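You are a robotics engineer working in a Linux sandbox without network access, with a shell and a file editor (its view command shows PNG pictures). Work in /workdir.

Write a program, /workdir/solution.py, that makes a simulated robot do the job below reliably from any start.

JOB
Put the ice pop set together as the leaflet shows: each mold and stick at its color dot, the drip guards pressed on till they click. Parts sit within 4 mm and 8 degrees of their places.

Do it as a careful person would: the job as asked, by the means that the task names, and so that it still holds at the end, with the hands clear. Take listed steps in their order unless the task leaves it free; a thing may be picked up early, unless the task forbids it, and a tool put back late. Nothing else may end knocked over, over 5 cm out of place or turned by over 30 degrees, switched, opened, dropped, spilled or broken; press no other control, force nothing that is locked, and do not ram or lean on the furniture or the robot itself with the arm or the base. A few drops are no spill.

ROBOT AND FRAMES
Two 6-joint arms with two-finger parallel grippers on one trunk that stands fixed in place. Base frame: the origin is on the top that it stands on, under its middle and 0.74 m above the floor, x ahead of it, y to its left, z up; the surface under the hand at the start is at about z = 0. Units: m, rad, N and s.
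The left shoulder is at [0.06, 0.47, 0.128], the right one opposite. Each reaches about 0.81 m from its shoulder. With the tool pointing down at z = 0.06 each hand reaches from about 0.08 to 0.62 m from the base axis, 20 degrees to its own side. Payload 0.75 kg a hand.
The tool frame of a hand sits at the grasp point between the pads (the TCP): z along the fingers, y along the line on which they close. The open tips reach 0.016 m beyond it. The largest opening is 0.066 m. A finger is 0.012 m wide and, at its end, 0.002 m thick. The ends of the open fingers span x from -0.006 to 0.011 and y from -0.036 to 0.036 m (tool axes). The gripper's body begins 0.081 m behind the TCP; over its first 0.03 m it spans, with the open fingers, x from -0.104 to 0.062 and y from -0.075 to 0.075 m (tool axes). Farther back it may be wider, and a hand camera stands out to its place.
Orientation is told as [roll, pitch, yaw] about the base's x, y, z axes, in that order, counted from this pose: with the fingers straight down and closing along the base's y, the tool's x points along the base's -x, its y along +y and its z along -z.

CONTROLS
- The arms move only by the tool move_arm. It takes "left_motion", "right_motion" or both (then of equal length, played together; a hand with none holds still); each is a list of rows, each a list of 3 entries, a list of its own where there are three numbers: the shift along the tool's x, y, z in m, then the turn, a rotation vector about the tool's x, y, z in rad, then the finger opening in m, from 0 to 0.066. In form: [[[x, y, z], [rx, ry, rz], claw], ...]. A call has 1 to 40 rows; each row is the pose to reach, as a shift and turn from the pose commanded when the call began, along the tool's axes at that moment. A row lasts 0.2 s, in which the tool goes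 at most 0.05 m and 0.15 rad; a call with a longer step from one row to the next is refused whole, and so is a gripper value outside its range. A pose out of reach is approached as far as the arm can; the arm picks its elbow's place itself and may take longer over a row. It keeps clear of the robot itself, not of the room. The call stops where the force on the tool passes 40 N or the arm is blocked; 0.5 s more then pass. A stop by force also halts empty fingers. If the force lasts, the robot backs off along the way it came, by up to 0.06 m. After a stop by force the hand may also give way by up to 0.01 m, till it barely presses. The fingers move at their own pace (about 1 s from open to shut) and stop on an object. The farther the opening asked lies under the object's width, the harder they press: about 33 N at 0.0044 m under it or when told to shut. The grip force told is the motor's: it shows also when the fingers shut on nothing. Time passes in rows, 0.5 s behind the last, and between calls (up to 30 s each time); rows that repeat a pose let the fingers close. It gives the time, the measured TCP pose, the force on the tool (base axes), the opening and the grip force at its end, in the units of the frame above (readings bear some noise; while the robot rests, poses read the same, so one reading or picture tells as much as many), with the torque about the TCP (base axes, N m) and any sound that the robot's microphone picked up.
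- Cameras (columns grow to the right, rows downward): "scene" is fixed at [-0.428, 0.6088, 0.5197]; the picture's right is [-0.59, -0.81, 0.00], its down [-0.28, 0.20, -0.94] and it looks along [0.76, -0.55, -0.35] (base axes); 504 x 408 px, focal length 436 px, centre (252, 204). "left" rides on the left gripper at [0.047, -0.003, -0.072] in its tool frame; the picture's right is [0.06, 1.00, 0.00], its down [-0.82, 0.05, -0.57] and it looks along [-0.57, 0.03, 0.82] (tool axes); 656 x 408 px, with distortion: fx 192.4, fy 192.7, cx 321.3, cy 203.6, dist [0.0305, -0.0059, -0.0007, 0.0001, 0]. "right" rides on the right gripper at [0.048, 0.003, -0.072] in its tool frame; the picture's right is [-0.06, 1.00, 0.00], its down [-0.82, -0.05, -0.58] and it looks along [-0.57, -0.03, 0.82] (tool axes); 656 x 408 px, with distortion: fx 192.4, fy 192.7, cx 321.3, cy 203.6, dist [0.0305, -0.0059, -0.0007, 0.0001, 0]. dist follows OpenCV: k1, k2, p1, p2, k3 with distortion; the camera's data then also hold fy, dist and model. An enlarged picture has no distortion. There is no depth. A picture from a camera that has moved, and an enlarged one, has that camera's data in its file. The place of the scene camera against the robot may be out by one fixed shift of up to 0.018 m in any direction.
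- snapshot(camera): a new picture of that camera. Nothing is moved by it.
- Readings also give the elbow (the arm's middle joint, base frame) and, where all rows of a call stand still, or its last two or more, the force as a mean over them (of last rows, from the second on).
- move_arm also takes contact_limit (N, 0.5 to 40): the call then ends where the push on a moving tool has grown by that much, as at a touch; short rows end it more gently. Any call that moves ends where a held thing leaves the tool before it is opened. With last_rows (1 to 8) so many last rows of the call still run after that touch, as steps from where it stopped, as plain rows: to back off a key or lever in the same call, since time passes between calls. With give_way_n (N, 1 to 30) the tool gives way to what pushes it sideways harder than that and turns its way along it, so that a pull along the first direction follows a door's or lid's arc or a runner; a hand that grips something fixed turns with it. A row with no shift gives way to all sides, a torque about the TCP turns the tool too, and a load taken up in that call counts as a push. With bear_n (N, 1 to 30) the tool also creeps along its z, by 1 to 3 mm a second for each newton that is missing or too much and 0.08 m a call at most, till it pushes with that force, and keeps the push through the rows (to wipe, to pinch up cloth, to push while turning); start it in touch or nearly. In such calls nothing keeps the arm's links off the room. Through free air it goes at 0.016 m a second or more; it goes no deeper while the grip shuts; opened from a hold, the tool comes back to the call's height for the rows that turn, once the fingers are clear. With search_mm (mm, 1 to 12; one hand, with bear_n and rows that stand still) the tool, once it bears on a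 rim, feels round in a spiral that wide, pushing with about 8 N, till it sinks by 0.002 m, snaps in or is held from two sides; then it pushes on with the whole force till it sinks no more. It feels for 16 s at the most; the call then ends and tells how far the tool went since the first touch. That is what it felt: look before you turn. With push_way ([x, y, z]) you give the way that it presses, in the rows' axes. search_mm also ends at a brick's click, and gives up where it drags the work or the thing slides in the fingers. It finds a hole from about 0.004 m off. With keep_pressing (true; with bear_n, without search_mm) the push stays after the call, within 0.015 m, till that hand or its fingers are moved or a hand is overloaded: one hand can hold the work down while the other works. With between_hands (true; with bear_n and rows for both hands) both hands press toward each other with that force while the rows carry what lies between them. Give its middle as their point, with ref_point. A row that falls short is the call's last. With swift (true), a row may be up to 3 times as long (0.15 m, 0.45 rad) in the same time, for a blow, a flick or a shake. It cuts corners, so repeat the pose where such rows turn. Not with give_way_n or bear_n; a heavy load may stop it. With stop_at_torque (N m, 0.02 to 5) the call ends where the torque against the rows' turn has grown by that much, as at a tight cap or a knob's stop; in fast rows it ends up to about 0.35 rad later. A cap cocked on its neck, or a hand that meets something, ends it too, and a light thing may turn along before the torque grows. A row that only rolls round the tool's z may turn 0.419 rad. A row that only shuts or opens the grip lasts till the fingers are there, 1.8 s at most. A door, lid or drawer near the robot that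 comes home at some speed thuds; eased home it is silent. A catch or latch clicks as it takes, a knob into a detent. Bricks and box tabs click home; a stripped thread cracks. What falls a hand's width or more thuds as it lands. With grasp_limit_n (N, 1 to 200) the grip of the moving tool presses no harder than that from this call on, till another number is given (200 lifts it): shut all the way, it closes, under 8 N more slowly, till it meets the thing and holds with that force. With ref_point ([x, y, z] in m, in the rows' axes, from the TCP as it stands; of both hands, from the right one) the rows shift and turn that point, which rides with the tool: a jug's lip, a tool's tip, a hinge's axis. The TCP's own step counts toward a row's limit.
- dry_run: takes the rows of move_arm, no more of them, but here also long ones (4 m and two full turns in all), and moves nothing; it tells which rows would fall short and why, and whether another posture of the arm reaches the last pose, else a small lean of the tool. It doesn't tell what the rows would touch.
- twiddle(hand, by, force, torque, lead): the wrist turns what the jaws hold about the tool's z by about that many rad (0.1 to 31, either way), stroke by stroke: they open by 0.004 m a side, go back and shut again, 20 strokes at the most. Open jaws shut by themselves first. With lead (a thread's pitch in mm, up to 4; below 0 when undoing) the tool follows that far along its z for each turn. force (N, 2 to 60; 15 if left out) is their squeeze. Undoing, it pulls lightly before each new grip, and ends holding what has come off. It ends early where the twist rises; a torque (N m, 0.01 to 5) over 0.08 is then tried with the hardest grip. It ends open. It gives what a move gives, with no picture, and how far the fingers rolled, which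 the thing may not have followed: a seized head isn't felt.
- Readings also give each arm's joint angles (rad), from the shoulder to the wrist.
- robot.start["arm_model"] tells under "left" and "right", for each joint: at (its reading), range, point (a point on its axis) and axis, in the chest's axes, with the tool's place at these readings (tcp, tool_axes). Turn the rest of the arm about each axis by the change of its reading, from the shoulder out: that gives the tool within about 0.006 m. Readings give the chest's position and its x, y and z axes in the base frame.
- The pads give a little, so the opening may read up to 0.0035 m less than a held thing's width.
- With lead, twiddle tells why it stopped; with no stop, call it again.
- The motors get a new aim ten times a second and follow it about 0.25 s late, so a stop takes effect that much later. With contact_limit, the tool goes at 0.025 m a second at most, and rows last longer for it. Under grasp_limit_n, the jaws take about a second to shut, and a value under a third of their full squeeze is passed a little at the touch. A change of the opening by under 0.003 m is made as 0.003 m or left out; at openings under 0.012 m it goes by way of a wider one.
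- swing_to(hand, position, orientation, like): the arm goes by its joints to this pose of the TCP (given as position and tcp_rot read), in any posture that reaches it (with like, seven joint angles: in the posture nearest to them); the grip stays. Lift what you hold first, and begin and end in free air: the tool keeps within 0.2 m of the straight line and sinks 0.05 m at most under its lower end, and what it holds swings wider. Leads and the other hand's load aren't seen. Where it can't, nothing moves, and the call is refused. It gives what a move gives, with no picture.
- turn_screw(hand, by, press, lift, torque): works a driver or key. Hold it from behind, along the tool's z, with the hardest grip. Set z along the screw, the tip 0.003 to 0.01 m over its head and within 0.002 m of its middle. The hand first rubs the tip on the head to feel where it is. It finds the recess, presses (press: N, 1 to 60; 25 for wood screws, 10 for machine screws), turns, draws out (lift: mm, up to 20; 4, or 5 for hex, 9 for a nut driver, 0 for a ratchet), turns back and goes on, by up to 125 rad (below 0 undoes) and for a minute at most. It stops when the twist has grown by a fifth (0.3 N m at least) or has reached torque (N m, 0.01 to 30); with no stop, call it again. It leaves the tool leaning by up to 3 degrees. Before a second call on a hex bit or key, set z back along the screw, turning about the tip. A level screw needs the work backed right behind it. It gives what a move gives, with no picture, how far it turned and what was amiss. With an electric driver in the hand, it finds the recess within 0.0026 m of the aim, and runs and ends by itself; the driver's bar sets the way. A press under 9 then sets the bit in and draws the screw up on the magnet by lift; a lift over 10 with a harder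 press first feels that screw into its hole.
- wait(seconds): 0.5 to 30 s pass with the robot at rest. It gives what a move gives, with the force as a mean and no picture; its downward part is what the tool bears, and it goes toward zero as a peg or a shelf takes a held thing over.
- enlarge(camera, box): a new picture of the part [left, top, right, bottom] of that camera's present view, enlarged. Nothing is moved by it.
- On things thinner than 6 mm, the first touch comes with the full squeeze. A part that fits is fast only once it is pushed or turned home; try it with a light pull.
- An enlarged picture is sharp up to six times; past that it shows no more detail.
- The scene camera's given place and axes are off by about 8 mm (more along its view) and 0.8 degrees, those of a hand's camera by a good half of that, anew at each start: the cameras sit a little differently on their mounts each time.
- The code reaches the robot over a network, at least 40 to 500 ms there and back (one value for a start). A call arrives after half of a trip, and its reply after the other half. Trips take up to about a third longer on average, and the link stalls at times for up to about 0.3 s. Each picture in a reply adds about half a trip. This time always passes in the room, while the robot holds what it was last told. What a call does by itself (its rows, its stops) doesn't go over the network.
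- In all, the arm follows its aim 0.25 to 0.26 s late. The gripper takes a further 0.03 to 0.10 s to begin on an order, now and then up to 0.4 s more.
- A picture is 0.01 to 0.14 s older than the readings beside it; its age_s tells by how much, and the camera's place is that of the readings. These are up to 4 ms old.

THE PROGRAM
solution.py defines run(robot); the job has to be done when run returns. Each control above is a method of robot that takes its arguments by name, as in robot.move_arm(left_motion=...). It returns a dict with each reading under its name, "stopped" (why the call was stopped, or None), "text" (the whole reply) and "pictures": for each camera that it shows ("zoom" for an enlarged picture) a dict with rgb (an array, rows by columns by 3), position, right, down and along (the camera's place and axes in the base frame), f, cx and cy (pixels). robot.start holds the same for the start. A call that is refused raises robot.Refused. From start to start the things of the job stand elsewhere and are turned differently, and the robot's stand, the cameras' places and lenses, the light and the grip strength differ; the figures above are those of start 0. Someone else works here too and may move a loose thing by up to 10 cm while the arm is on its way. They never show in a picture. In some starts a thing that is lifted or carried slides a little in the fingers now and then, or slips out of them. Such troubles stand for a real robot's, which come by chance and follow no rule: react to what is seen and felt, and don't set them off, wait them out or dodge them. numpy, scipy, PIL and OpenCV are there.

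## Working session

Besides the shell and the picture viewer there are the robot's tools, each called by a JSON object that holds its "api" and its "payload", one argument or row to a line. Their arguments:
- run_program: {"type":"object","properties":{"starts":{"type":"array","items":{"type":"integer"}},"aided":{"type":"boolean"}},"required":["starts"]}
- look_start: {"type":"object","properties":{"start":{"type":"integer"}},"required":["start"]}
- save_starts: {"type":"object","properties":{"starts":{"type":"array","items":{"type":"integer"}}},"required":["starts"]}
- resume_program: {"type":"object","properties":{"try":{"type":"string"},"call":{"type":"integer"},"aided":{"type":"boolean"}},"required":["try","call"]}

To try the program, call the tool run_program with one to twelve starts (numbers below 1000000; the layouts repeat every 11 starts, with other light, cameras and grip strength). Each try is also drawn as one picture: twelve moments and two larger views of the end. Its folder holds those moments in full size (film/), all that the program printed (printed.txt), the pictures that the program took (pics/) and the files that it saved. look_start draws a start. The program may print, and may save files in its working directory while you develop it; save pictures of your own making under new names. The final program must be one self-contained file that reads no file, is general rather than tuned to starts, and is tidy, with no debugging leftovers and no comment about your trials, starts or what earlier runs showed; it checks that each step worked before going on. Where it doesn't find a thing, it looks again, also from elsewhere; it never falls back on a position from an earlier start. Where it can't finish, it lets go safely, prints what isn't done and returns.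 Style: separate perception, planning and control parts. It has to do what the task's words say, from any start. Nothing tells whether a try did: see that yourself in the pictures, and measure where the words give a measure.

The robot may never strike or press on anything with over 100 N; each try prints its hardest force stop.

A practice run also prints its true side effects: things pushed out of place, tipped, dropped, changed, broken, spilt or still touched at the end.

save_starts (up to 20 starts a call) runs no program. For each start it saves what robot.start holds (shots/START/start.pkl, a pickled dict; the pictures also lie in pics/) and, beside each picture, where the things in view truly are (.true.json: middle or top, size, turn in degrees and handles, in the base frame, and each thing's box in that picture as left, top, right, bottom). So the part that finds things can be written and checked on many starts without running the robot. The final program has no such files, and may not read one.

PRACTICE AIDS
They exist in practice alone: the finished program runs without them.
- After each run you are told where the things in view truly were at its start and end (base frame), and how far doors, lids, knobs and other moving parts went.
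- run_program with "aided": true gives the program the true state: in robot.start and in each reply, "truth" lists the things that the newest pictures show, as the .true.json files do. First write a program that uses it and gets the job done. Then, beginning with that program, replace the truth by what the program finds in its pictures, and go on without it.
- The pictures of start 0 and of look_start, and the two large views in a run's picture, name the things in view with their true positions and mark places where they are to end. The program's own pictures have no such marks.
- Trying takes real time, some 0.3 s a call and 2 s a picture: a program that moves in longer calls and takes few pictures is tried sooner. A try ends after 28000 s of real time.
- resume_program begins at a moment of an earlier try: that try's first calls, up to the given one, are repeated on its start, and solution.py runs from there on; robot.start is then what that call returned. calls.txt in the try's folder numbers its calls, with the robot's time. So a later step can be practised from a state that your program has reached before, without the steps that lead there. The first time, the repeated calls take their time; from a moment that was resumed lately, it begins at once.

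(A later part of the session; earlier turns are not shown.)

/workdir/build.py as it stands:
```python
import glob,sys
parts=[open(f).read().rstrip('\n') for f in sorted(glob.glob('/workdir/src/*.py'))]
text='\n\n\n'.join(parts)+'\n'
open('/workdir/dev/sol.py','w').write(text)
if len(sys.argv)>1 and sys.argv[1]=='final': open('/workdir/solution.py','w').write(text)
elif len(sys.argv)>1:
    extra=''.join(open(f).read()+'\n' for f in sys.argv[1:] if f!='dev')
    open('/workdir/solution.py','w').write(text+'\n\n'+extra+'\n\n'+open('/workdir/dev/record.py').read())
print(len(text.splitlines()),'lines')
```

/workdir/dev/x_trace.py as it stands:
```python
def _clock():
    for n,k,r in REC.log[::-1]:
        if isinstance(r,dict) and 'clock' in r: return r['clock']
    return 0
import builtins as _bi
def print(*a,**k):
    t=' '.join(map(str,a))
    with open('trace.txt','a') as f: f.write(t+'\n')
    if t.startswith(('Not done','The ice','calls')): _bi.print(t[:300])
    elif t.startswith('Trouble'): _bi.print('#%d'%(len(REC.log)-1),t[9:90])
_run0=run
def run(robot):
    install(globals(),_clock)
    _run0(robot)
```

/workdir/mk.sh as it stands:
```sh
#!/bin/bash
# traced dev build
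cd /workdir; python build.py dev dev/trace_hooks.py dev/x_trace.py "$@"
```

```bash
cd /workdir; cat src/j_job.py
```

```text
# ---------------------------------------------------------------------------------------------------------------------
# The job
# ---------------------------------------------------------------------------------------------------------------------


class Scout:
    """Takes the cameras round to map the table, to calibrate the arms and to find the parts."""

    def __init__(self, arms):
        self.arms, self.scene, self.planner = arms, arms.scene, arms.planner
        self.views = []  # those since something last moved
        self.map_views, self.samples, self.mapping, self.focus, self.lost = [], {}, True, None, {}

    def look(self, arm, box=NEAR_BOX):
        view = arm.look(box)
        self.views.append(view)
        if self.mapping:
            self.map_views.append(view)
        if box == WIDE_BOX:
            self.samples[arm.side] = view
        return view

    def chart(self, finger_margin=1.5 * MM):
        """Draws the map anew, with the colours and the cameras' places as they are now known."""
        for arm in self.arms:
            arm.calibration.palette = Palette([view for view in self.map_views if view.calibration is arm.calibration])
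        for view in self.map_views:
            view.update(finger_margin)
        self.scene.ground = Ground(self.map_views, self.scene.first_seen)

    def choose_homes(self):
        for arm in self.arms:
            self.planner.homes[arm.side] = home_posture(Surroundings(arm.calibration, [], self.scene.ground, arm.record))

    def map_table(self):
        for arm in self.arms:
            self.look(arm, WIDE_BOX)
        self.chart(5 * MM)
        self.choose_homes()
        for _ in self.survey(list(self.views)):
            self.chart(5 * MM)

    def by_nearness(self, point):
        return sorted(self.arms, key=lambda arm: length(SHOULDER[arm.side] - point))

    def survey(self, views):
        """Adds wide views to these till they cover the table; yields after each."""
        for arm in self.arms if self.focus is None else self.by_nearness(self.focus):
            for _ in range(12):
                around = self.planner.surroundings(arm.side)
                if not self.arms.go_to_any(arm, survey_postures(around, arm.joints(), self.samples[arm.side], views, self.focus)):
                    break
                views.append(self.look(arm, WIDE_BOX))
                yield

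    def calibrate(self):
        """Calibrates both arms on views of the stand, and reads its dots."""
        stand, sightings = self.scene.stand, []
        self.scene.first_seen = [Part(STAND, WHITE, stand.pose)]
        self.chart(5 * MM)
        for arm in self.by_nearness(self.views[-1].camera[:3, 3]):
            postures = calibration_postures(self.planner.surroundings(arm.side), stand.pose, 7)
            while postures:
                postures.sort(key=lambda posture: -np.abs(posture - arm.joints()).max())
                if not self.arms.go_to_any(arm, postures.pop()[None]):
                    continue
                view = self.look(arm)
                view.update(5 * MM)
                fit = sight_stand(view, stand.pose)
                if fit.quality <= 0.65:
                    fit = seek_stand(view, CELLS[length(CELLS - stand.pose[:3, 3]) < 0.1])
                if fit.quality > 0.65:
                    sightings.append(Sighting(view, fit))
                    stand.pose = calibrate([each.calibration for each in self.arms], sightings)
            if sum(sighting.view.calibration is arm.calibration and sighting.misfit < 6 for sighting in sightings) < 4:
                self.lose(stand)
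                raise Trouble("the views of the stand do not agree")
        self.scene.first_seen = [Part(STAND, WHITE, stand.pose)]
        self.chart()
        self.choose_homes()
        self.scene.dots = read_dots(stand.pose, [sighting.view for sighting in sightings])

    def close_views(self, spot, count):
        """So many close views of a spot from different sides, recent ones as far as there are any."""
        views = []
        for view in self.views[::-1]:
            ray = view.camera[:3, 3] - spot
            shown = view.locate(spot + rounded_outline(0.035, 0.035, 0.035, 0, 2))[2].all() and length(ray) < 0.3
            if shown and all(unit(ray) @ unit(other.camera[:3, 3] - spot) < np.cos(22 * DEG) for other in views):
                views.append(view)
        for arm in self.by_nearness(spot):
            while len(views) < count:
                if not self.arms.go_to_any(arm, inspection_postures(self.planner.surroundings(arm.side), arm.joints(), spot, views)):
                    break
                views.append(self.look(arm))
        return views[:max(count, 3)]

    def examine(self, shape, colour, spot):
        """The pose of such a part at a spot, if close views show one."""
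        finder = fit = None
        for count, least in ((2, 1.6), (3, 1.54), (4, 1.47)):
            views = self.close_views(spot, count)
            if finder is None or views != finder.views:
                finder = Finder(shape, colour, views, self.scene.parts)
                spots = finder.spots(self.scene.supports(shape, spot, 0.08))
                if not spots:
                    break
                spot = spots[0]
                fit = finder.identify(self.scene.supports(shape), spot)
            if fit.score < 1.15 or fit.agreement < 0.35:
                break
            if fit.score > least and fit.quality > 0.6 and fit.support > 60 and not finder.clashes(fit.pose[None])[0]:
                return fit.pose
        return None

    def find_stand(self):
        """Looks for the stand in the views so far, then from close by, then in a new survey."""
        def seek(spot, views):
            outline = spot + rounded_outline(0.1, 0.1, 0.1, 0)
            views = sorted(views, key=lambda view: length(view.camera[:3, 3] - spot) - view.locate(outline)[2].mean())
            return max((seek_stand(view, self.scene.supports(STAND, spot, 0.1)) for view in views[:2]),
                       key=lambda fit: fit.quality, default=Fit(None))

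        if not self.views:
            list(self.survey([]))
        doubtful = []
        for spot in Finder(STAND, WHITE, self.views).spots(self.scene.supports(STAND))[:10]:
            fit = seek(spot, self.views)
            if fit.quality > 0.72 and fit.support > 150:
                return self.scene.add(Part(STAND, WHITE, fit.pose))
            doubtful.append((fit.quality * min(fit.support / 150, 1), spot))
        for _, spot in sorted(doubtful, key=lambda entry: -entry[0])[:4]:
            fit = seek(spot, self.close_views(spot, 2))
            if fit.quality > 0.66 and fit.support > 150:
                return self.scene.add(Part(STAND, WHITE, fit.pose))
        self.views = []
        raise Trouble("the stand is nowhere to be seen")

    def find(self, shape, colour, rounds=2):
        """Looks for a part where it was lost, in the recent views and then, round after round, all over the table."""
        if (shape, colour) in self.lost and self.take_in(shape, colour, self.lost.pop((shape, colour))):
            return True
        for round_ in range(rounds + 1):
            if round_:
                self.views = []
            tried = []
            for _ in self.survey([]) if round_ else [None] * bool(self.views):
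                for spot in Finder(shape, colour, self.views, self.scene.parts).spots(self.scene.supports(shape))[:3]:
                    if all(length(spot - other) > 0.02 for other in tried):
                        tried.append(spot)
                        if self.take_in(shape, colour, spot):
                            return True
        return False

    def take_in(self, shape, colour, spot):
        pose = self.examine(shape, colour, spot)
        if pose is not None:
            self.scene.add(Part(shape, colour, pose))
            self.scene.first_seen.append(Part(shape, colour, pose))
        return pose is not None

    def take_stock(self, shapes, rounds):
        """Finds the missing parts of these shapes."""
        missing = [(shape, colour) for shape in shapes for colour in self.scene.missing(shape)]
        if any([self.find(shape, colour, rounds) for shape, colour in missing]):
            self.scene.ground = Ground(self.map_views, self.scene.first_seen)

    def lose(self, part):
        """Forgets a part that is not where it was thought to be, and all views that may show it there."""
        self.scene.forget(part)
        self.views, self.focus = [], part.pose[:3, 3]
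        self.lost[part.shape, part.colour] = self.focus

    def track(self, part, view, held):
        """Refines a part's pose in a view; tells whether it is there."""
        fit = refit(part, view, [other for other in self.scene.others(part) if other.shape is not STAND] + list(held))
        there = fit.quality > max(0.55, 0.85 - 0.5 * fit.filled)
        if there:
            self.scene.move(part, fit.pose)
        return there

    def confirm(self, part, view, held=()):
        """Refines the pose of a part, and first of the stand if that bears it; if the part is not there, that is trouble."""
        suspect = part if part.slot is None or self.track(self.scene.stand, view, held) else self.scene.stand
        if not self.track(part, view, held):
            self.lose(suspect)
            raise Trouble(f"the {describe(suspect.shape, suspect.colour)} is not where it was")


class Worker:
    """Picks parts up, sets them down and presses guards home."""

    def __init__(self, arms, scout):
        self.arms, self.scout, self.scene, self.planner = arms, scout, arms.scene, arms.planner

    def pick(self, transfer):
        arm, part = self.arms.by_side[transfer.side], transfer.part
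        planned = part.pose
        self.arms.go(arm, arm.calibration.joints(planned @ transfer.grasp @ shift(z=-APPROACH)), opening_for(transfer.width))
        self.scout.confirm(part, arm.look())
        cost = self.planner.pick_costs(arm.side, part, part.pose[None], transfer.width, transfer.grasp[None], 0.0)
        if not sits(part.pose, planned, 5 * MM, 7 * DEG) or np.isinf(cost).all():
            return
        self.scout.views, self.scout.mapping = [], False
        try:
            self.reach_in(arm, part.pose @ transfer.grasp)
            if not 0.7 * transfer.width < arm.read("opening") < transfer.width + 0.003:
                raise Trouble(f"the fingers missed the {describe(part.shape, part.colour)}")
        except Trouble:
            self.let_go(arm, opening_for(transfer.width))
            self.scout.lose(part)
            raise
        self.scene.forget(part)
        self.arms.carried, transfer.grasp = transfer, centred(invert(part.pose) @ arm.tool(), transfer.grasp)
        arm.glide(shift(z=STEPS[part.shape].lift) @ arm.tool(), step=0.005)
        self.check_hold()

    def draw_out(self, mold, side, hook, draw):
        """Hooks a finger into the mouth of a lying mold and draws it sideways along the table."""
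        arm, planned = self.arms.by_side[side], mold.pose
        self.arms.go(arm, arm.calibration.joints(planned @ hook @ shift(z=-APPROACH)))
        self.scout.confirm(mold, arm.look())
        if not sits(mold.pose, planned, 5 * MM, 7 * DEG):
            return
        self.scout.mapping = False
        try:
            self.reach_in(arm, mold.pose @ hook)
            arm.glide(arm.tool() @ draw, step=0.004, free=False)
        finally:
            self.scout.lose(mold)
            self.let_go(arm, PRESS_OPENING)

    @staticmethod
    def reach_in(arm, tool):
        """Takes the tool along its fingers to a pose and shuts them."""
        for gap in (0.03, 0.008, 0.0):
            arm.glide(tool @ shift(z=-gap), free=gap > 0)
        arm.grip(0)

    def let_go(self, arm, opening):
        arm.grip(opening)
        arm.glide(arm.tool() @ shift(z=-APPROACH), onward=False)

    def check_hold(self):
        """Notices if the held part has slipped out."""
        transfer = self.arms.carried
        arm = self.arms.by_side[transfer.side]
        if arm.read("opening") < 0.7 * transfer.width:
            self.arms.carried, self.scout.views, self.scout.focus = None, [], arm.tool()[:3, 3]
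            raise Trouble(f"the {describe(transfer.part.shape, transfer.part.colour)} slipped out")

    def measure_hold(self, arm, lowered=False):
        """Finds how the part sits in the hand; returns the view."""
        self.check_hold()
        transfer, view = self.arms.carried, arm.look()
        part, tool = transfer.part, arm.calibration.tool(view.joints)
        part.pose = tool @ invert(transfer.grasp)
        fit = fit_in_hand(view, part, tool @ PAD, self.scene.parts if lowered else self.scene.others(self.scene.stand))
        if fit.quality < 0.5:
            raise Trouble(f"the {describe(part.shape, part.colour)} does not show well in the hand")
        part.pose, transfer.grasp = fit.pose, invert(fit.pose) @ tool
        return view

    def check_place(self, place, view, part):
        if place.base:
            return self.scout.confirm(place.base, view, [part])
        ring = place.pose[:3, 3] * (1, 1, 0) + np.vstack([rounded_outline(r, r, r, 0) for r in (0.02, 0.04)])
        if (labels_at(view, unexplained(view, [part]), ring) >= RED).sum() > 2:
            self.scene.ground.bare[length(CELLS - place.pose[:3, 3]) < 0.08] = 0
            self.arms.carried.rest = None
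            raise Trouble("the place on the table is taken")

    def unload(self):
        """Brings the held part to its place; if that keeps failing, to a rest on the table."""
        transfer = self.arms.carried
        transfer.attempts += 1
        place = self.planner.place_for(transfer, seat_allowed=transfer.attempts <= 4)
        if place is None or transfer.attempts > 7:
            self.give_up_part()
        else:
            self.put(place)

    def line_up(self, arm, place, planned):
        """Brings the held part just over a place; tells whether that went with the hand about as planned."""
        transfer = self.arms.carried
        part, foot = transfer.part, shift(z=-transfer.part.shape.half[Z])
        for attempt in itertools.count():
            tool, miss = place.pose @ transfer.grasp, (invert(place.pose) @ part.pose @ foot)[:2, 3]
            if not sits(tool, planned, 8 * MM, 6 * DEG):
                return False
            if attempt and (place.base is None or length(miss / STEPS[part.shape].leeway) < 1):
                return True
            if attempt == 3:
                raise Trouble(f"the {describe(part.shape, part.colour)} is not in line")
            arm.line_up(shift(z=place.depth) @ tool, (invert(transfer.grasp) @ foot)[:3, 3])
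            view = self.measure_hold(arm)
            if place.base:
                self.scout.confirm(place.base, view, [part])

    def put(self, place):
        transfer = self.arms.carried
        arm, part, planned = self.arms.by_side[transfer.side], transfer.part, place.pose @ transfer.grasp
        self.arms.go(arm, arm.calibration.joints(lookout(part.shape, place.depth, planned)))
        self.check_place(place, self.measure_hold(arm), part)
        self.scout.views = []
        try:
            if not self.line_up(arm, place, planned):
                return
            arm.lower(place.pose @ transfer.grasp, place.depth)
            self.measure_hold(arm, lowered=True)
            if not sits(part.pose, place.pose, 3 * MM, 5 * DEG):
                raise Trouble(f"the {describe(part.shape, part.colour)} does not sit right")
            self.arms.carried = None
        finally:
            rise = planned[Z, 3] + place.depth + HOVER - arm.tool()[Z, 3]
            if self.arms.carried and rise > 0:
                arm.glide(shift(z=rise) @ arm.tool(), step=0.005)
        part.pose = shift(z=-place.drop) @ part.pose
        self.scene.add(part)
        self.scene.clicked -= {transfer.slot} if part.shape is GUARD and place.base else set()
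        self.let_go(arm, opening_for(transfer.width))
        self.scout.confirm(part, arm.look())

    def press(self, slot, handy):
        guard = self.scene.seated(GUARD, slot)
        plan = self.planner.press(guard, handy)
        if plan is None:
            raise Trouble("no hand can press the guard")
        arm, touch = self.arms.by_side[plan[0]], plan[1]
        self.arms.go(arm, arm.calibration.joints(shift(z=APPROACH) @ guard.pose @ touch), PRESS_OPENING)
        self.scout.confirm(guard, arm.look())
        try:
            for gap in (0.014, 0.004, -0.0005):
                arm.glide(shift(z=gap) @ guard.pose @ touch, free=gap > 0)
            if not arm.press(PRESS_FORCE):
                raise Trouble("the guard did not click")
            self.scene.clicked.add(slot)
        finally:
            arm.glide(shift(z=APPROACH) @ guard.pose @ touch, onward=False)

    def give_up_part(self):
        """Lowers what is held onto the nearest bare place and lets go of it."""
        transfer = self.arms.carried
        arm = self.arms.by_side[transfer.side]
        tool, load = arm.tool(), Part(transfer.part.shape, WHITE, invert(transfer.grasp)).spheres()
        height = lowest_point(tool, np.vstack([load, hand_spheres(transfer.width)]))
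        for spot in self.scene.free_spots(tool[:3, 3], 8):
            low = shift(*(spot[:2] - tool[:2, 3]), -height) @ tool
            if joint_room(arm.calibration.joints(shift(z=np.array([0, 0.05])) @ low)).min() > 0.05:
                self.arms.go(arm, arm.calibration.joints(shift(z=0.05) @ low))
                arm.glide(low, free=False)
                self.arms.carried, self.scout.views, self.scout.focus = None, [], spot
                self.scout.lost[transfer.part.shape, transfer.part.colour] = spot
                return self.let_go(arm, opening_for(transfer.width))
        raise Trouble("there is no place to set the part down")


PRESS_FORCE = 35.0


def describe(shape, colour):
    return f"{COLOUR_NAMES[colour]} {shape.name}" if colour in COLOUR_NAMES else shape.name


class Job:
    """Goes through the leaflet's steps, always on from what is known to be done."""
    MOST_MOVES, MOST_TROUBLES = 120, 25

    def __init__(self, robot):
        self.arms = Arms(robot)
        self.scene, self.planner = self.arms.scene, self.arms.planner
        self.scout = Scout(self.arms)
        self.worker = Worker(self.arms, self.scout)
        self.mapped, self.checked, self.handy, self.presses, self.draws = False, False, SIDES[0], [0] * 4, 0

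    def unfinished(self, shape):
        return [slot for slot in range(4) if not self.scene.seated(shape, slot)]

    def advance(self):
        """Does the next thing; tells whether there is any point in going on."""
        scene = self.scene
        if not self.mapped:
            self.scout.map_table()
            self.mapped = True
        if scene.stand is None:
            self.scout.find_stand()
        if not scene.dots:
            self.scout.calibrate()
        if self.scout.mapping:
            self.scout.take_stock((MOLD, STICK, GUARD), rounds=0)
        if self.arms.carried:
            self.worker.unload()
            return True
        for slot in range(4):
            if scene.seated(GUARD, slot) and slot not in scene.clicked and self.presses[slot] < 3:
                self.presses[slot] += 1
                self.worker.press(slot, self.handy)
                return True
        for shape in STEPS:
            if self.unfinished(shape):
                self.checked = False
                self.scout.take_stock([shape], rounds=2)
                if shape is MOLD and self.free_a_mold():
                    return True
                transfer = self.planner.next_transfer(shape)
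                if transfer is not None:
                    self.handy = transfer.side
                    self.worker.pick(transfer)
                return transfer is not None or not self.unfinished(shape)
        self.checked, checked = True, self.checked
        if not checked:
            self.check_set()
        return not checked

    def free_a_mold(self):
        """Draws out a mold that lies where it cannot be gripped; tells whether there was one."""
        for part in self.scene.parts:
            plan = part.shape is MOLD and self.draws < 4 and self.planner.draw_out(part)
            if plan:
                self.draws += 1
                self.worker.draw_out(part, *plan)
                return True
        return False

    def check_set(self):
        """Looks the finished set over."""
        view = self.scout.close_views(self.scene.stand.pose[:3, 3] + (0, 0, 0.09), 1)[0]
        for part in [self.scene.stand] + [part for part in self.scene.parts if part.shape is STICK]:
            if view.locate(place_points(part.pose, part.shape.corners))[2].mean() > 0.9:
                self.scout.confirm(part, view)

    def assemble(self):
        for _ in range(self.MOST_MOVES):
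            try:
                if self.arms.carried:
                    self.arms.by_side[self.arms.carried.side].grip(0)
                    self.worker.check_hold()
                if self.planner.troubles >= self.MOST_TROUBLES or not self.advance():
                    break
            except Trouble as trouble:
                print(f"Trouble: {trouble}.")
                self.planner.troubles += 1

    def withdraw(self):
        """Sets down what is still held and takes both hands clear."""
        steps = [self.worker.give_up_part] if self.arms.carried else []
        for step in steps + [lambda arm=arm: self.arms.park(arm) for arm in self.arms if self.planner.homes]:
            try:
                step()
            except Trouble as trouble:
                print(f"Trouble: {trouble}.")

    def shortfalls(self):
        if self.scene.stand is None or not self.scene.dots:
            return ["the stand was not found"]
        names = [COLOUR_NAMES[colour] for colour in self.scene.dots]
        return ([f"no {shape.name} sits at the {names[slot]} dot" for shape in STEPS for slot in self.unfinished(shape)]
                + [f"no click was heard at the {names[slot]} dot" for slot in range(4) if slot not in self.scene.clicked])


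def run(robot):
    job = Job(robot)
    job.assemble()
    job.withdraw()
    shortfalls = job.shortfalls()
    print(f"Not done: {'; '.join(shortfalls)}." if shortfalls else "The ice pop set is put together.")
```

```bash
cd /workdir; cp -r src src_025; ./mk.sh
```

```text
2287 lines
```

{"api": "run_program", "payload": {
  "starts": [6,7,9,15,17,18,0,10,19,13,14,12],
  "aided": true
}}

```text
start 6: the program ran to its end; ended at 494 s after 194 calls; force stops 0; side effects: none; picture: runs/025_start6/film.png
truly, at the start (base frame, m): ice pop stand middle [0.098, -0.107, 0.009], turned -119.0 degrees; ice pop mold middle [-0.118, 0.321, 0.012], turned -56.0 degrees; ice pop stick middle [0.358, -0.19, 0.064], turned -49.0 degrees; ice pop mold middle [0.05, 0.048, 0.023], turned 46.0 degrees; ice pop stick middle [0.44, -0.286, 0.064], turned -49.0 degrees; ice pop mold middle [0.126, 0.137, 0.012], turned -24.0 degrees; ice pop stick middle [0.318, -0.143, 0.064], turned -49.0 degrees; ice pop mold middle [-0.137, 0.127, 0.053], turned -44.0 degrees; ice pop stick middle [0.4, -0.239, 0.064], turned -49.0 degrees; drip guard middle [0.206, -0.225, 0.017], turned -169.0 degrees; drip guard middle [0.279, -0.259, 0.017], turned -49.0 degrees; drip guard middle [0.319, -0.306, 0.017], turned -49.0 degrees; drip guard middle [0.36, -0.353, 0.017], turned -49.0 degrees; stick board middle [0.337, -0.25, 0.022], turned -49.0 degrees; leaflet middle [0.549, -0.099, 0.133], turned -48.0 degrees
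truly, at the end (base frame, m): ice pop stand middle [0.097, -0.108, 0.009], turned -119.0 degrees; ice pop mold middle [0.15, -0.03, 0.049], turned 60.0 degrees; ice pop stick middle [0.358, -0.19, 0.064], turned -49.0 degrees; ice pop mold middle [0.05, 0.048, 0.023], turned 46.0 degrees; ice pop stick middle [0.44, -0.286, 0.064], turned -49.0 degrees; ice pop mold middle [0.089, -0.139, 0.049], turned -118.0 degrees; ice pop stick middle [0.318, -0.143, 0.064], turned -49.0 degrees; ice pop mold middle [0.059, -0.193, 0.049], turned -119.0 degrees; ice pop stick middle [0.4, -0.239, 0.064], turned -49.0 degrees; drip guard middle [0.206, -0.225, 0.017], turned -169.0 degrees; drip guard middle [0.279, -0.259, 0.017], turned -49.0 degrees; drip guard middle [0.319, -0.306, 0.017], turned -49.0 degrees; drip guard middle [0.36, -0.353, 0.017], turned -49.0 degrees; stick board middle [0.337, -0.25, 0.022], turned -49.0 degrees
Not done: no mold sits at the orange dot; no drip guard sits at the red dot; no drip guard sits at the orange dot; no drip guard sits at the green dot; no drip guard sits at the blue dot; no stick sits at the red dot; no stick sits at the orange dot; no stick sits at the green dot; no stick sits at 
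calls 195 real 937 s in calls 714 s

start 7: the program ran to its end; ended at 1085 s after 472 calls; force stops 0; side effects: none; picture: runs/025_start7/film.png
truly, at the start (base frame, m): ice pop stand middle [0.214, -0.045, 0.009], turned 88.0 degrees; ice pop mold middle [0.268, 0.36, 0.012], turned -58.0 degrees; ice pop stick middle [0.362, -0.307, 0.064], turned -94.0 degrees; ice pop mold middle [0.246, 0.204, 0.053], turned 65.0 degrees; ice pop stick middle [0.354, -0.434, 0.064], turned -94.0 degrees; ice pop mold middle [0.356, 0.124, 0.053], turned 99.0 degrees; ice pop stick middle [0.366, -0.246, 0.064], turned -94.0 degrees; ice pop mold middle [0.207, 0.27, 0.053], turned -45.0 degrees; ice pop stick middle [0.358, -0.372, 0.064], turned -94.0 degrees; drip guard middle [0.261, -0.24, 0.017], turned -94.0 degrees; drip guard middle [0.223, -0.31, 0.017], turned -89.0 degrees; drip guard middle [0.194, -0.377, 0.014], turned -35.0 degrees; drip guard middle [0.283, -0.448, 0.017], turned -86.0 degrees; mold board middle [0.3, 0.2, 0.012], turned -90.0 degrees; leaflet middle [0.574, -0.399, 0.133], turned -90.0 degrees; stick board middle [0.305, -0.336, 0.022], turned -94.0 degrees
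truly, at the end (base frame, m): ice pop stand middle [0.214, -0.046, 0.009], turned 88.0 degrees; ice pop mold middle [0.203, -0.139, 0.049], turned -92.0 degrees; ice pop stick middle [0.203, -0.138, 0.085], turned -91.0 degrees; ice pop mold middle [0.205, -0.077, 0.049], turned -91.0 degrees; ice pop stick middle [0.206, -0.077, 0.085], turned 90.0 degrees; ice pop mold middle [0.207, -0.015, 0.049], turned 89.0 degrees; ice pop stick middle [0.206, -0.016, 0.085], turned -90.0 degrees; ice pop mold middle [0.208, 0.047, 0.049], turned -91.0 degrees; ice pop stick middle [0.208, 0.046, 0.085], turned -90.0 degrees; drip guard middle [0.208, 0.047, 0.096], turned -91.0 degrees; drip guard middle [0.207, -0.015, 0.096], turned 89.0 degrees; drip guard middle [0.205, -0.077, 0.096], turned 89.0 degrees; drip guard middle [0.203, -0.139, 0.096], turned -91.0 degrees; stick board middle [0.305, -0.336, 0.022], turned -94.0 degrees; leaflet middle [0.574, -0.399, 0.133], turned -90.0 degrees; mold board middle [0.3, 0.2, 0.012], turned -90.0 degrees
The ice pop set is put together.
calls 473 real 1932 s in calls 1638 s

start 9: the program ran to its end; ended at 982 s after 456 calls; force stops 0; side effects: none; picture: runs/025_start9/film.png
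truly, at the start (base frame, m): ice pop stand middle [0.216, -0.113, 0.009], turned 162.0 degrees; ice pop mold middle [0.477, 0.217, 0.023], turned -84.0 degrees; ice pop stick middle [0.355, -0.319, 0.064], turned -93.0 degrees; ice pop mold middle [0.25, 0.117, 0.053], turned -89.0 degrees; ice pop stick middle [0.347, -0.446, 0.064], turned -93.0 degrees; ice pop mold middle [0.358, 0.046, 0.012], turned 86.0 degrees; ice pop stick middle [0.359, -0.258, 0.064], turned -93.0 degrees; ice pop mold middle [0.301, 0.362, 0.023], turned -3.0 degrees; ice pop stick middle [0.351, -0.384, 0.064], turned -93.0 degrees; drip guard middle [0.194, -0.25, 0.014], turned 91.0 degrees; drip guard middle [0.25, -0.314, 0.017], turned -93.0 degrees; drip guard middle [0.223, -0.38, 0.017], turned -86.0 degrees; drip guard middle [0.24, -0.463, 0.017], turned -11.0 degrees; stick board middle [0.298, -0.348, 0.022], turned -93.0 degrees; mold board middle [0.3, 0.2, 0.012], turned -90.0 degrees; leaflet middle [0.546, -0.428, 0.133], turned -92.0 degrees
truly, at the end (base frame, m): ice pop stand middle [0.216, -0.114, 0.009], turned 162.0 degrees; ice pop mold middle [0.302, -0.15, 0.049], turned -18.0 degrees; ice pop stick middle [0.302, -0.15, 0.085], turned -17.0 degrees; ice pop mold middle [0.243, -0.131, 0.049], turned -18.0 degrees; ice pop stick middle [0.242, -0.131, 0.085], turned -18.0 degrees; ice pop mold middle [0.184, -0.112, 0.049], turned -18.0 degrees; ice pop stick middle [0.184, -0.112, 0.085], turned -17.0 degrees; ice pop mold middle [0.125, -0.093, 0.049], turned 162.0 degrees; ice pop stick middle [0.125, -0.094, 0.085], turned -18.0 degrees; drip guard middle [0.125, -0.093, 0.096], turned 162.0 degrees; drip guard middle [0.184, -0.112, 0.096],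 turned 163.0 degrees; drip guard middle [0.302, -0.15, 0.096], turned 163.0 degrees; drip guard middle [0.243, -0.131, 0.096], turned 162.0 degrees; stick board middle [0.298, -0.348, 0.022], turned -94.0 degrees; leaflet middle [0.546, -0.428, 0.133], turned -92.0 degrees; mold board middle [0.3, 0.2, 0.012], turned -90.0 degrees
#142 the red mold is not where it was.
The ice pop set is put together.
calls 457 real 1625 s in calls 1390 s

start 15: the program ran to its end; ended at 898 s after 432 calls; force stops 0; side effects: none; picture: runs/025_start15/film.png
truly, at the start (base frame, m): ice pop stand middle [0.269, -0.061, 0.009], turned 106.0 degrees; ice pop mold middle [0.272, 0.276, 0.053], turned -153.0 degrees; ice pop stick middle [0.35, -0.318, 0.064], turned -90.0 degrees; ice pop mold middle [0.238, 0.081, 0.026], turned 106.0 degrees; ice pop stick middle [0.35, -0.444, 0.064], turned -90.0 degrees; ice pop mold middle [0.344, 0.153, 0.053], turned -82.0 degrees; ice pop stick middle [0.35, -0.256, 0.064], turned -90.0 degrees; ice pop mold middle [0.192, 0.205, 0.053], turned -90.0 degrees; ice pop stick middle [0.35, -0.382, 0.064], turned -90.0 degrees; drip guard middle [0.245, -0.257, 0.017], turned -90.0 degrees; drip guard middle [0.245, -0.319, 0.017], turned -90.0 degrees; drip guard middle [0.234, -0.375, 0.017], turned 102.0 degrees; drip guard middle [0.245, -0.443, 0.017], turned -90.0 degrees; stick board middle [0.295, -0.35, 0.022], turned -90.0 degrees; leaflet middle [0.57, -0.455, 0.133], turned -87.0 degrees; mold board middle [0.279, 0.221, 0.012], turned -76.0 degrees
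truly, at the end (base frame, m): ice pop stand middle [0.269, -0.061, 0.009], turned 106.0 degrees; ice pop mold middle [0.287, -0.153, 0.049], turned -74.0 degrees; ice pop stick middle [0.286, -0.153, 0.085], turned -74.0 degrees; ice pop mold middle [0.269, -0.093, 0.049], turned 106.0 degrees; ice pop stick middle [0.269, -0.093, 0.085], turned -74.0 degrees; ice pop mold middle [0.252, -0.033, 0.049], turned -74.0 degrees; ice pop stick middle [0.252, -0.033, 0.085], turned 106.0 degrees; ice pop mold middle [0.236, 0.026, 0.049], turned -74.0 degrees; ice pop stick middle [0.236, 0.026, 0.085], turned -74.0 degrees; drip guard middle [0.236, 0.026, 0.096], turned -75.0 degrees; drip guard middle [0.287, -0.153, 0.096], turned 106.0 degrees; drip guard middle [0.269, -0.093, 0.096], turned 106.0 degrees; drip guard middle [0.252, -0.033, 0.096], turned -74.0 degrees; stick board middle [0.295, -0.35, 0.022], turned -90.0 degrees; mold board middle [0.279, 0.221, 0.012], turned -76.0 degrees; leaflet middle [0.57, -0.455, 0.133], turned -87.0 degrees
The ice pop set is put together.
calls 433 real 1626 s in calls 1379 s

start 17: the program ran to its end; ended at 3369 s after 1263 calls; force stops 0; side effects: none; picture: runs/025_start17/film.png
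truly, at the start (base frame, m): ice pop stand middle [0.098, -0.107, 0.009], turned -119.0 degrees; ice pop mold middle [-0.118, 0.321, 0.012], turned -56.0 degrees; ice pop stick middle [0.358, -0.19, 0.064], turned -49.0 degrees; ice pop mold middle [0.05, 0.048, 0.023], turned 46.0 degrees; ice pop stick middle [0.44, -0.286, 0.064], turned -49.0 degrees; ice pop mold middle [0.126, 0.137, 0.012], turned -24.0 degrees; ice pop stick middle [0.318, -0.143, 0.064], turned -49.0 degrees; ice pop mold middle [-0.137, 0.127, 0.053], turned -44.0 degrees; ice pop stick middle [0.4, -0.239, 0.064], turned -49.0 degrees; drip guard middle [0.206, -0.225, 0.017], turned -169.0 degrees; drip guard middle [0.279, -0.259, 0.017], turned -49.0 degrees; drip guard middle [0.319, -0.306, 0.017], turned -49.0 degrees; drip guard middle [0.36, -0.353, 0.017], turned -49.0 degrees; stick board middle [0.337, -0.25, 0.022], turned -49.0 degrees; leaflet middle [0.549, -0.099, 0.133], turned -48.0 degrees
truly, at the end (base frame, m): ice pop stand middle [0.138, -0.142, 0.009], turned -102.0 degrees; ice pop mold middle [0.164, -0.053, 0.049], turned -102.0 degrees; ice pop stick middle [0.36, -0.192, 0.064], turned -49.0 degrees; ice pop mold middle [0.152, -0.114, 0.049], turned -102.0 degrees; ice pop stick middle [0.248, -0.085, 0.018], turned -115.0 degrees; ice pop mold middle [0.112, -0.169, 0.045], turned 79.0 degrees; ice pop stick middle [0.32, -0.144, 0.064], turned -49.0 degrees; ice pop mold middle [0.157, -0.241, 0.044], turned 78.0 degrees; ice pop stick middle [0.4, -0.239, 0.064], turned -49.0 degrees; drip guard middle [0.068, -0.16, 0.062], turned 79.0 degrees; drip guard middle [0.202, -0.25, 0.055], turned 78.0 degrees; drip guard middle [0.164, -0.053, 0.096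], turned 79.0 degrees; drip guard middle [0.152, -0.114, 0.096], turned -102.0 degrees; stick board middle [0.338, -0.25, 0.022], turned -49.0 degrees
#198 the left arm stopped: stopped in row 9 (left hand): the held thing left the tool;
#199 the green mold slipped out.
#229 the part does not go in.
#241 the part does not go in.
#393 the part does not go in.
#409 the part does not go in.
#463 the part does not go in.
#517 the part does not go in.
#528 the blue mold is not where it was.
#563 the blue mold is not where it was.
#592 the stand is not where it was.
#726 the stand is not where it was.
#780 the stand is nowhere to be seen.
#832 the stand is nowhere to be seen.
#885 the stand is nowhere to be seen.
#943 the stand is nowhere to be seen.
#992 the stand is nowhere to be seen.
#1043 the stand is nowhere to be seen.
#1085 the drip guard is not where it was.
Not done: no drip guard sits at the orange dot; no stick sits at the red dot; no stick sits at the orange dot; no stick sits at the green dot; no stick sits at the blue dot.
calls 1264 real 6187 s in calls 5386 s

start 18: the program ran to its end; ended at 985 s after 469 calls; force stops 0; side effects: none; picture: runs/025_start18/film.png
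truly, at the start (base frame, m): ice pop stand middle [0.214, -0.045, 0.009], turned 88.0 degrees; ice pop mold middle [0.268, 0.36, 0.012], turned -58.0 degrees; ice pop stick middle [0.362, -0.308, 0.064], turned -94.0 degrees; ice pop mold middle [0.246, 0.204, 0.053], turned 65.0 degrees; ice pop stick middle [0.354, -0.434, 0.064], turned -94.0 degrees; ice pop mold middle [0.356, 0.124, 0.053], turned 98.0 degrees; ice pop stick middle [0.366, -0.246, 0.064], turned -94.0 degrees; ice pop mold middle [0.207, 0.27, 0.053], turned -45.0 degrees; ice pop stick middle [0.358, -0.372, 0.064], turned -94.0 degrees; drip guard middle [0.261, -0.24, 0.017], turned -94.0 degrees; drip guard middle [0.223, -0.31, 0.017], turned -89.0 degrees; drip guard middle [0.193, -0.378, 0.014], turned -35.0 degrees; drip guard middle [0.283, -0.448, 0.017], turned -86.0 degrees; stick board middle [0.305, -0.336, 0.022], turned -94.0 degrees; mold board middle [0.3, 0.2, 0.012], turned -90.0 degrees; leaflet middle [0.573, -0.399, 0.133], turned -90.0 degrees
truly, at the end (base frame, m): ice pop stand middle [0.215, -0.046, 0.009], turned 88.0 degrees; ice pop mold middle [0.204, -0.139, 0.049], turned 88.0 degrees; ice pop stick middle [0.204, -0.139, 0.085], turned 88.0 degrees; ice pop mold middle [0.205, -0.076, 0.049], turned 88.0 degrees; ice pop stick middle [0.205, -0.077, 0.085], turned -93.0 degrees; ice pop mold middle [0.207, -0.014, 0.049], turned -91.0 degrees; ice pop stick middle [0.207, -0.014, 0.085], turned 89.0 degrees; ice pop mold middle [0.21, 0.047, 0.049], turned 89.0 degrees; ice pop stick middle [0.21, 0.047, 0.085], turned -91.0 degrees; drip guard middle [0.204, -0.139, 0.096], turned 88.0 degrees; drip guard middle [0.205, -0.076, 0.096], turned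 -93.0 degrees; drip guard middle [0.207, -0.014, 0.096], turned -91.0 degrees; drip guard middle [0.21, 0.047, 0.096], turned 89.0 degrees; stick board middle [0.305, -0.336, 0.022], turned -94.0 degrees; leaflet middle [0.573, -0.399, 0.133], turned -90.0 degrees; mold board middle [0.3, 0.2, 0.012], turned -90.0 degrees
#372 the blue stick does not sit right.
The ice pop set is put together.
calls 470 real 1728 s in calls 1491 s

start 0: the program ran to its end; ended at 912 s after 438 calls; force stops 0; side effects: none; picture: runs/025_start0/film.png
truly, at the start (base frame, m): ice pop stand middle [0.239, -0.045, 0.009], turned 107.0 degrees; ice pop mold middle [0.472, 0.3, 0.012], turned -170.0 degrees; ice pop stick middle [0.35, -0.318, 0.064], turned -90.0 degrees; ice pop mold middle [0.216, 0.189, 0.053], turned 94.0 degrees; ice pop stick middle [0.35, -0.444, 0.064], turned -90.0 degrees; ice pop mold middle [0.352, 0.158, 0.053], turned -90.0 degrees; ice pop stick middle [0.35, -0.256, 0.064], turned -90.0 degrees; ice pop mold middle [0.275, 0.279, 0.053], turned -139.0 degrees; ice pop stick middle [0.35, -0.382, 0.064], turned -90.0 degrees; drip guard middle [0.262, -0.239, 0.017], turned -179.0 degrees; drip guard middle [0.245, -0.319, 0.017], turned -90.0 degrees; drip guard middle [0.285, -0.392, 0.017], turned -124.0 degrees; drip guard middle [0.201, -0.481, 0.013], turned -109.0 degrees; stick board middle [0.295, -0.35, 0.022], turned -90.0 degrees; leaflet middle [0.554, -0.396, 0.133], turned -89.0 degrees; mold board middle [0.3, 0.2, 0.012], turned -90.0 degrees
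truly, at the end (base frame, m): ice pop stand middle [0.239, -0.046, 0.009], turned 107.0 degrees; ice pop mold middle [0.258, -0.137, 0.049], turned 107.0 degrees; ice pop stick middle [0.259, -0.137, 0.085], turned -72.0 degrees; ice pop mold middle [0.24, -0.078, 0.049], turned 107.0 degrees; ice pop stick middle [0.24, -0.078, 0.085], turned -72.0 degrees; ice pop mold middle [0.222, -0.019, 0.049], turned 107.0 degrees; ice pop stick middle [0.222, -0.018, 0.085], turned -73.0 degrees; ice pop mold middle [0.204, 0.04, 0.049], turned 107.0 degrees; ice pop stick middle [0.204, 0.04, 0.085], turned -72.0 degrees; drip guard middle [0.24, -0.078, 0.096], turned 107.0 degrees; drip guard middle [0.204, 0.04, 0.096], turned -73.0 degrees; drip guard middle [0.222, -0.019, 0.096], turned 107.0 degrees; drip guard middle [0.258, -0.137, 0.096], turned -73.0 degrees; stick board middle [0.295, -0.35, 0.022], turned -90.0 degrees; leaflet middle [0.554, -0.396, 0.133], turned -89.0 degrees; mold board middle [0.3, 0.2, 0.012], turned -90.0 degrees
The ice pop set is put together.
calls 439 real 1552 s in calls 1302 s

start 10: the program ran to its end; ended at 1766 s after 778 calls; force stops 0; side effects: none; picture: runs/025_start10/film.png
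truly, at the start (base frame, m): ice pop stand middle [0.215, -0.088, 0.009], turned -143.0 degrees; ice pop mold middle [0.314, 0.271, 0.053], turned -85.0 degrees; ice pop stick middle [0.349, -0.328, 0.064], turned -90.0 degrees; ice pop mold middle [0.127, 0.19, 0.012], turned -10.0 degrees; ice pop stick middle [0.349, -0.455, 0.064], turned -90.0 degrees; ice pop mold middle [0.325, 0.043, 0.023], turned -138.0 degrees; ice pop stick middle [0.349, -0.266, 0.064], turned -90.0 degrees; ice pop mold middle [0.183, 0.345, 0.012], turned 101.0 degrees; ice pop stick middle [0.349, -0.393, 0.064], turned -90.0 degrees; drip guard middle [0.206, -0.253, 0.017], turned -90.0 degrees; drip guard middle [0.244, -0.329, 0.017], turned -90.0 degrees; drip guard middle [0.244, -0.391, 0.017], turned -90.0 degrees; drip guard middle [0.2, -0.463, 0.017], turned 109.0 degrees; stick board middle [0.294, -0.36, 0.022], turned -90.0 degrees; leaflet middle [0.541, -0.405, 0.133], turned -83.0 degrees; mold board middle [0.3, 0.2, 0.012], turned -90.0 degrees
truly, at the end (base frame, m): ice pop stand middle [0.22, -0.079, 0.009], turned -143.0 degrees; ice pop mold middle [0.299, -0.03, 0.049], turned -143.0 degrees; ice pop stick middle [0.299, -0.031, 0.085], turned 39.0 degrees; ice pop mold middle [0.088, 0.05, 0.045], turned -179.0 degrees; ice pop stick middle [0.372, -0.147, 0.005], turned -168.0 degrees; ice pop mold middle [0.2, -0.104, 0.049], turned -143.0 degrees; ice pop stick middle [0.349, -0.266, 0.064], turned -90.0 degrees; ice pop mold middle [0.15, -0.141, 0.049], turned -144.0 degrees; ice pop stick middle [0.149, -0.141, 0.085], turned 37.0 degrees; drip guard middle [0.299, -0.03, 0.096], turned -143.0 degrees; drip guard middle [0.088, 0.05, 0.092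], turned -178.0 degrees; drip guard middle [0.2, -0.104, 0.096], turned -144.0 degrees; drip guard middle [0.15, -0.141, 0.096], turned -144.0 degrees; stick board middle [0.294, -0.36, 0.022], turned -90.0 degrees; leaflet middle [0.541, -0.405, 0.133], turned -83.0 degrees; mold board middle [0.3, 0.2, 0.012], turned -90.0 degrees
#128 the part does not go in.
#140 the part does not go in.
#152 the part does not go in.
#168 the green mold is not where it was.
#268 the part does not go in.
#552 the drip guard is not where it was.
#571 the stand is not where it was.
#608 the orange mold is not where it was.
#633 the orange mold is not where it was.
#639 the orange mold is not where it was.
#672 the orange mold is not where it was.
Not done: no mold sits at the orange dot; no drip guard sits at the orange dot; no stick sits at the orange dot; no stick sits at the green dot.
calls 779 real 2752 s in calls 2394 s

start 19: the program ran to its end; ended at 1314 s after 557 calls; force stops 0; side effects: none; picture: runs/025_start19/film.png
truly, at the start (base frame, m): ice pop stand middle [0.225, -0.063, 0.009], turned -2.0 degrees; ice pop mold middle [0.401, 0.336, 0.012], turned 71.0 degrees; ice pop stick middle [0.348, -0.313, 0.064], turned -86.0 degrees; ice pop mold middle [0.205, 0.142, 0.053], turned 61.0 degrees; ice pop stick middle [0.357, -0.439, 0.064], turned -86.0 degrees; ice pop mold middle [0.346, 0.037, 0.023], turned -14.0 degrees; ice pop stick middle [0.344, -0.251, 0.064], turned -86.0 degrees; ice pop mold middle [0.268, 0.29, 0.053], turned -97.0 degrees; ice pop stick middle [0.353, -0.377, 0.064], turned -86.0 degrees; drip guard middle [0.288, -0.217, 0.012], turned 95.0 degrees; drip guard middle [0.243, -0.322, 0.017], turned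 -86.0 degrees; drip guard middle [0.248, -0.383, 0.017], turned -86.0 degrees; drip guard middle [0.222, -0.451, 0.017], turned 74.0 degrees; leaflet middle [0.546, -0.446, 0.133], turned -92.0 degrees; stick board middle [0.296, -0.349, 0.022], turned -86.0 degrees; mold board middle [0.315, 0.203, 0.012], turned -98.0 degrees
truly, at the end (base frame, m): ice pop stand middle [0.225, -0.062, 0.009], turned -3.0 degrees; ice pop mold middle [0.132, -0.05, 0.049], turned 177.0 degrees; ice pop stick middle [0.132, -0.05, 0.085], turned -2.0 degrees; ice pop mold middle [0.194, -0.052, 0.049], turned -2.0 degrees; ice pop stick middle [0.195, -0.052, 0.085], turned -2.0 degrees; ice pop mold middle [0.256, -0.055, 0.049], turned -3.0 degrees; ice pop stick middle [0.256, -0.056, 0.085], turned -3.0 degrees; ice pop mold middle [0.318, -0.058, 0.049], turned 177.0 degrees; ice pop stick middle [0.318, -0.058, 0.085], turned -3.0 degrees; drip guard middle [0.194, -0.052, 0.096], turned 178.0 degrees; drip guard middle [0.318, -0.058, 0.096], turned 177.0 degrees; drip guard middle [0.132, -0.05, 0.096], turned -3.0 degrees; drip guard middle [0.256, -0.055, 0.096], turned 177.0 degrees; stick board middle [0.296, -0.35, 0.022], turned -86.0 degrees; leaflet middle [0.546, -0.446, 0.133], turned -92.0 degrees; mold board middle [0.315, 0.203, 0.012], turned -98.0 degrees
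#187 the part does not go in.
#223 the green mold does not sit right.
#234 the part does not go in.
#246 the part does not go in.
#258 the part does not go in.
#269 the green mold does not sit right.
The ice pop set is put together.
calls 558 real 2069 s in calls 1820 s

start 13: the program ran to its end; ended at 1391 s after 588 calls; force stops 0; side effects: none; picture: runs/025_start13/film.png
truly, at the start (base frame, m): ice pop stand middle [0.212, -0.047, 0.009], turned 18.0 degrees; ice pop mold middle [0.402, 0.286, 0.053], turned -115.0 degrees; ice pop stick middle [0.367, -0.316, 0.064], turned -92.0 degrees; ice pop mold middle [0.257, 0.151, 0.053], turned -86.0 degrees; ice pop stick middle [0.362, -0.442, 0.064], turned -92.0 degrees; ice pop mold middle [0.361, 0.069, 0.012], turned -91.0 degrees; ice pop stick middle [0.37, -0.254, 0.064], turned -92.0 degrees; ice pop mold middle [0.301, 0.271, 0.053], turned -178.0 degrees; ice pop stick middle [0.365, -0.38, 0.064], turned -92.0 degrees; drip guard middle [0.305, -0.218, 0.015], turned -174.0 degrees; drip guard middle [0.262, -0.313, 0.017], turned -92.0 degrees; drip guard middle [0.217, -0.388, 0.017], turned 167.0 degrees; drip guard middle [0.23, -0.47, 0.015], turned -121.0 degrees; stick board middle [0.311, -0.346, 0.022], turned -92.0 degrees; leaflet middle [0.576, -0.462, 0.133], turned -87.0 degrees; mold board middle [0.305, 0.197, 0.012], turned -86.0 degrees
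truly, at the end (base frame, m): ice pop stand middle [0.213, -0.048, 0.009], turned 18.0 degrees; ice pop mold middle [0.122, -0.069, 0.049], turned -162.0 degrees; ice pop stick middle [0.122, -0.068, 0.085], turned 19.0 degrees; ice pop mold middle [0.181, -0.049, 0.049], turned 18.0 degrees; ice pop stick middle [0.18, -0.049, 0.085], turned 20.0 degrees; ice pop mold middle [0.239, -0.031, 0.049], turned 18.0 degrees; ice pop stick middle [0.24, -0.031, 0.085], turned -161.0 degrees; ice pop mold middle [0.298, -0.012, 0.049], turned 18.0 degrees; ice pop stick middle [0.299, -0.012, 0.085], turned 19.0 degrees; drip guard middle [0.239, -0.031, 0.096], turned 18.0 degrees; drip guard middle [0.298, -0.012, 0.096], turned 19.0 degrees; drip guard middle [0.122, -0.069, 0.096], turned -162.0 degrees; drip guard middle [0.181, -0.049, 0.096], turned -162.0 degrees; stick board middle [0.311, -0.346, 0.022], turned -92.0 degrees; leaflet middle [0.576, -0.462, 0.133], turned -87.0 degrees; mold board middle [0.305, 0.197, 0.012], turned -86.0 degrees
#345 the part does not go in.
#365 the part does not go in.
#369 the right arm stopped: stopped in row 6 (right hand): the held thing left the too
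#370 the drip guard slipped out.
The ice pop set is put together.
calls 589 real 2276 s in calls 2032 s

start 14: the program ran to its end; ended at 2227 s after 953 calls; force stops 0; side effects: none; picture: runs/025_start14/film.png
truly, at the start (base frame, m): ice pop stand middle [0.226, -0.001, 0.009], turned -164.0 degrees; ice pop mold middle [0.352, 0.292, 0.053], turned -90.0 degrees; ice pop stick middle [0.357, -0.245, 0.064], turned -82.0 degrees; ice pop mold middle [0.203, 0.2, 0.053], turned 169.0 degrees; ice pop stick middle [0.374, -0.371, 0.064], turned -82.0 degrees; ice pop mold middle [0.401, 0.183, 0.053], turned 142.0 degrees; ice pop stick middle [0.348, -0.184, 0.064], turned -82.0 degrees; ice pop mold middle [0.285, 0.332, 0.053], turned 71.0 degrees; ice pop stick middle [0.366, -0.309, 0.064], turned -82.0 degrees; drip guard middle [0.244, -0.2, 0.017], turned -82.0 degrees; drip guard middle [0.253, -0.261, 0.017], turned -82.0 degrees; drip guard middle [0.261, -0.322, 0.017], turned -82.0 degrees; drip guard middle [0.211, -0.407, 0.012], turned -166.0 degrees; stick board middle [0.307, -0.285, 0.022], turned -82.0 degrees; leaflet middle [0.566, -0.409, 0.133], turned -94.0 degrees; mold board middle [0.3, 0.25, 0.012], turned -90.0 degrees
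truly, at the end (base frame, m): ice pop stand middle [0.232, 0.013, 0.009], turned -162.0 degrees; ice pop mold middle [0.323, 0.034, 0.049], turned -162.0 degrees; ice pop stick middle [0.307, -0.09, 0.005], turned 21.0 degrees; ice pop mold middle [0.264, 0.015, 0.049], turned -162.0 degrees; ice pop stick middle [0.265, 0.015, 0.085], turned 19.0 degrees; ice pop mold middle [0.205, -0.004, 0.049], turned 18.0 degrees; ice pop stick middle [0.205, -0.004, 0.086], turned -161.0 degrees; ice pop mold middle [0.146, -0.022, 0.049], turned 18.0 degrees; ice pop stick middle [0.146, -0.022, 0.085], turned 19.0 degrees; drip guard middle [0.323, 0.034, 0.096], turned 18.0 degrees; drip guard middle [0.264, 0.015, 0.096], turned 19.0 degrees; drip guard middle [0.205, -0.004, 0.097], turned 19.0 degrees; drip guard middle [0.146, -0.022, 0.096], turned 19.0 degrees; stick board middle [0.306, -0.285, 0.022], turned -82.0 degrees; mold board middle [0.3, 0.25, 0.012], turned -90.0 degrees; leaflet middle [0.566, -0.409, 0.133], turned -94.0 degrees
#217 the part does not go in.
#412 the red stick does not sit right.
#430 the red stick does not sit right.
#474 the drip guard is not where it was.
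#517 the drip guard is not where it was.
#588 the stand is not where it was.
#623 the green mold is not where it was.
#656 the part does not go in.
#669 the green mold does not sit right.
#680 the part does not go in.
#692 the green mold does not sit right.
#707 the green mold is not where it was.
#713 the green mold is not where it was.
#721 the green mold is not where it was.
#737 the stand is not where it was.
#775 the right arm stopped: stopped in row 18 (right hand): the held thing left the to
#776 the green mold slipped out.
#821 the stand is not where it was.
#901 the part does not go in.
#917 no hand can press the guard.
#917 no hand can press the guard.
Not done: no stick sits at the red dot; no click was heard at the green dot.
calls 954 real 3881 s in calls 3329 s

start 12: the program ran to its end; ended at 1009 s after 477 calls; force stops 0; side effects: none; picture: runs/025_start12/film.png
truly, at the start (base frame, m): ice pop stand middle [0.22, -0.049, 0.009], turned 155.0 degrees; ice pop mold middle [0.367, 0.343, 0.012], turned -92.0 degrees; ice pop stick middle [0.356, -0.315, 0.064], turned -91.0 degrees; ice pop mold middle [0.128, 0.093, 0.012], turned -162.0 degrees; ice pop stick middle [0.354, -0.442, 0.064], turned -91.0 degrees; ice pop mold middle [0.304, 0.122, 0.053], turned 87.0 degrees; ice pop stick middle [0.357, -0.253, 0.064], turned -91.0 degrees; ice pop mold middle [0.123, 0.218, 0.012], turned 12.0 degrees; ice pop stick middle [0.355, -0.38, 0.064], turned -91.0 degrees; drip guard middle [0.252, -0.253, 0.017], turned -91.0 degrees; drip guard middle [0.251, -0.315, 0.017], turned -91.0 degrees; drip guard middle [0.25, -0.377, 0.017], turned -91.0 degrees; drip guard middle [0.215, -0.46, 0.017], turned -64.0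 degrees; stick board middle [0.3, -0.347, 0.022], turned -91.0 degrees; mold board middle [0.295, 0.197, 0.012], turned -88.0 degrees; leaflet middle [0.578, -0.444, 0.133], turned -89.0 degrees
truly, at the end (base frame, m): ice pop stand middle [0.22, -0.048, 0.009], turned 154.0 degrees; ice pop mold middle [0.301, -0.095, 0.049], turned 155.0 degrees; ice pop stick middle [0.301, -0.096, 0.085], turned -24.0 degrees; ice pop mold middle [0.245, -0.068, 0.049], turned -25.0 degrees; ice pop stick middle [0.244, -0.068, 0.085], turned -26.0 degrees; ice pop mold middle [0.188, -0.042, 0.049], turned 154.0 degrees; ice pop stick middle [0.188, -0.042, 0.085], turned 155.0 degrees; ice pop mold middle [0.133, -0.015, 0.049], turned 154.0 degrees; ice pop stick middle [0.134, -0.015, 0.085], turned -25.0 degrees; drip guard middle [0.301, -0.095, 0.096], turned 155.0 degrees; drip guard middle [0.188, -0.042, 0.096], turned 155.0 degrees; drip guard middle [0.133, -0.015, 0.096], turned 155.0 degrees; drip guard middle [0.245, -0.068, 0.096], turned -25.0 degrees; stick board middle [0.3, -0.347, 0.022], turned -91.0 degrees; leaflet middle [0.578, -0.444, 0.133], turned -89.0 degrees; mold board middle [0.295, 0.197, 0.012], turned -88.0 degrees
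The ice pop set is put together.
calls 478 real 1702 s in calls 1448 s
```

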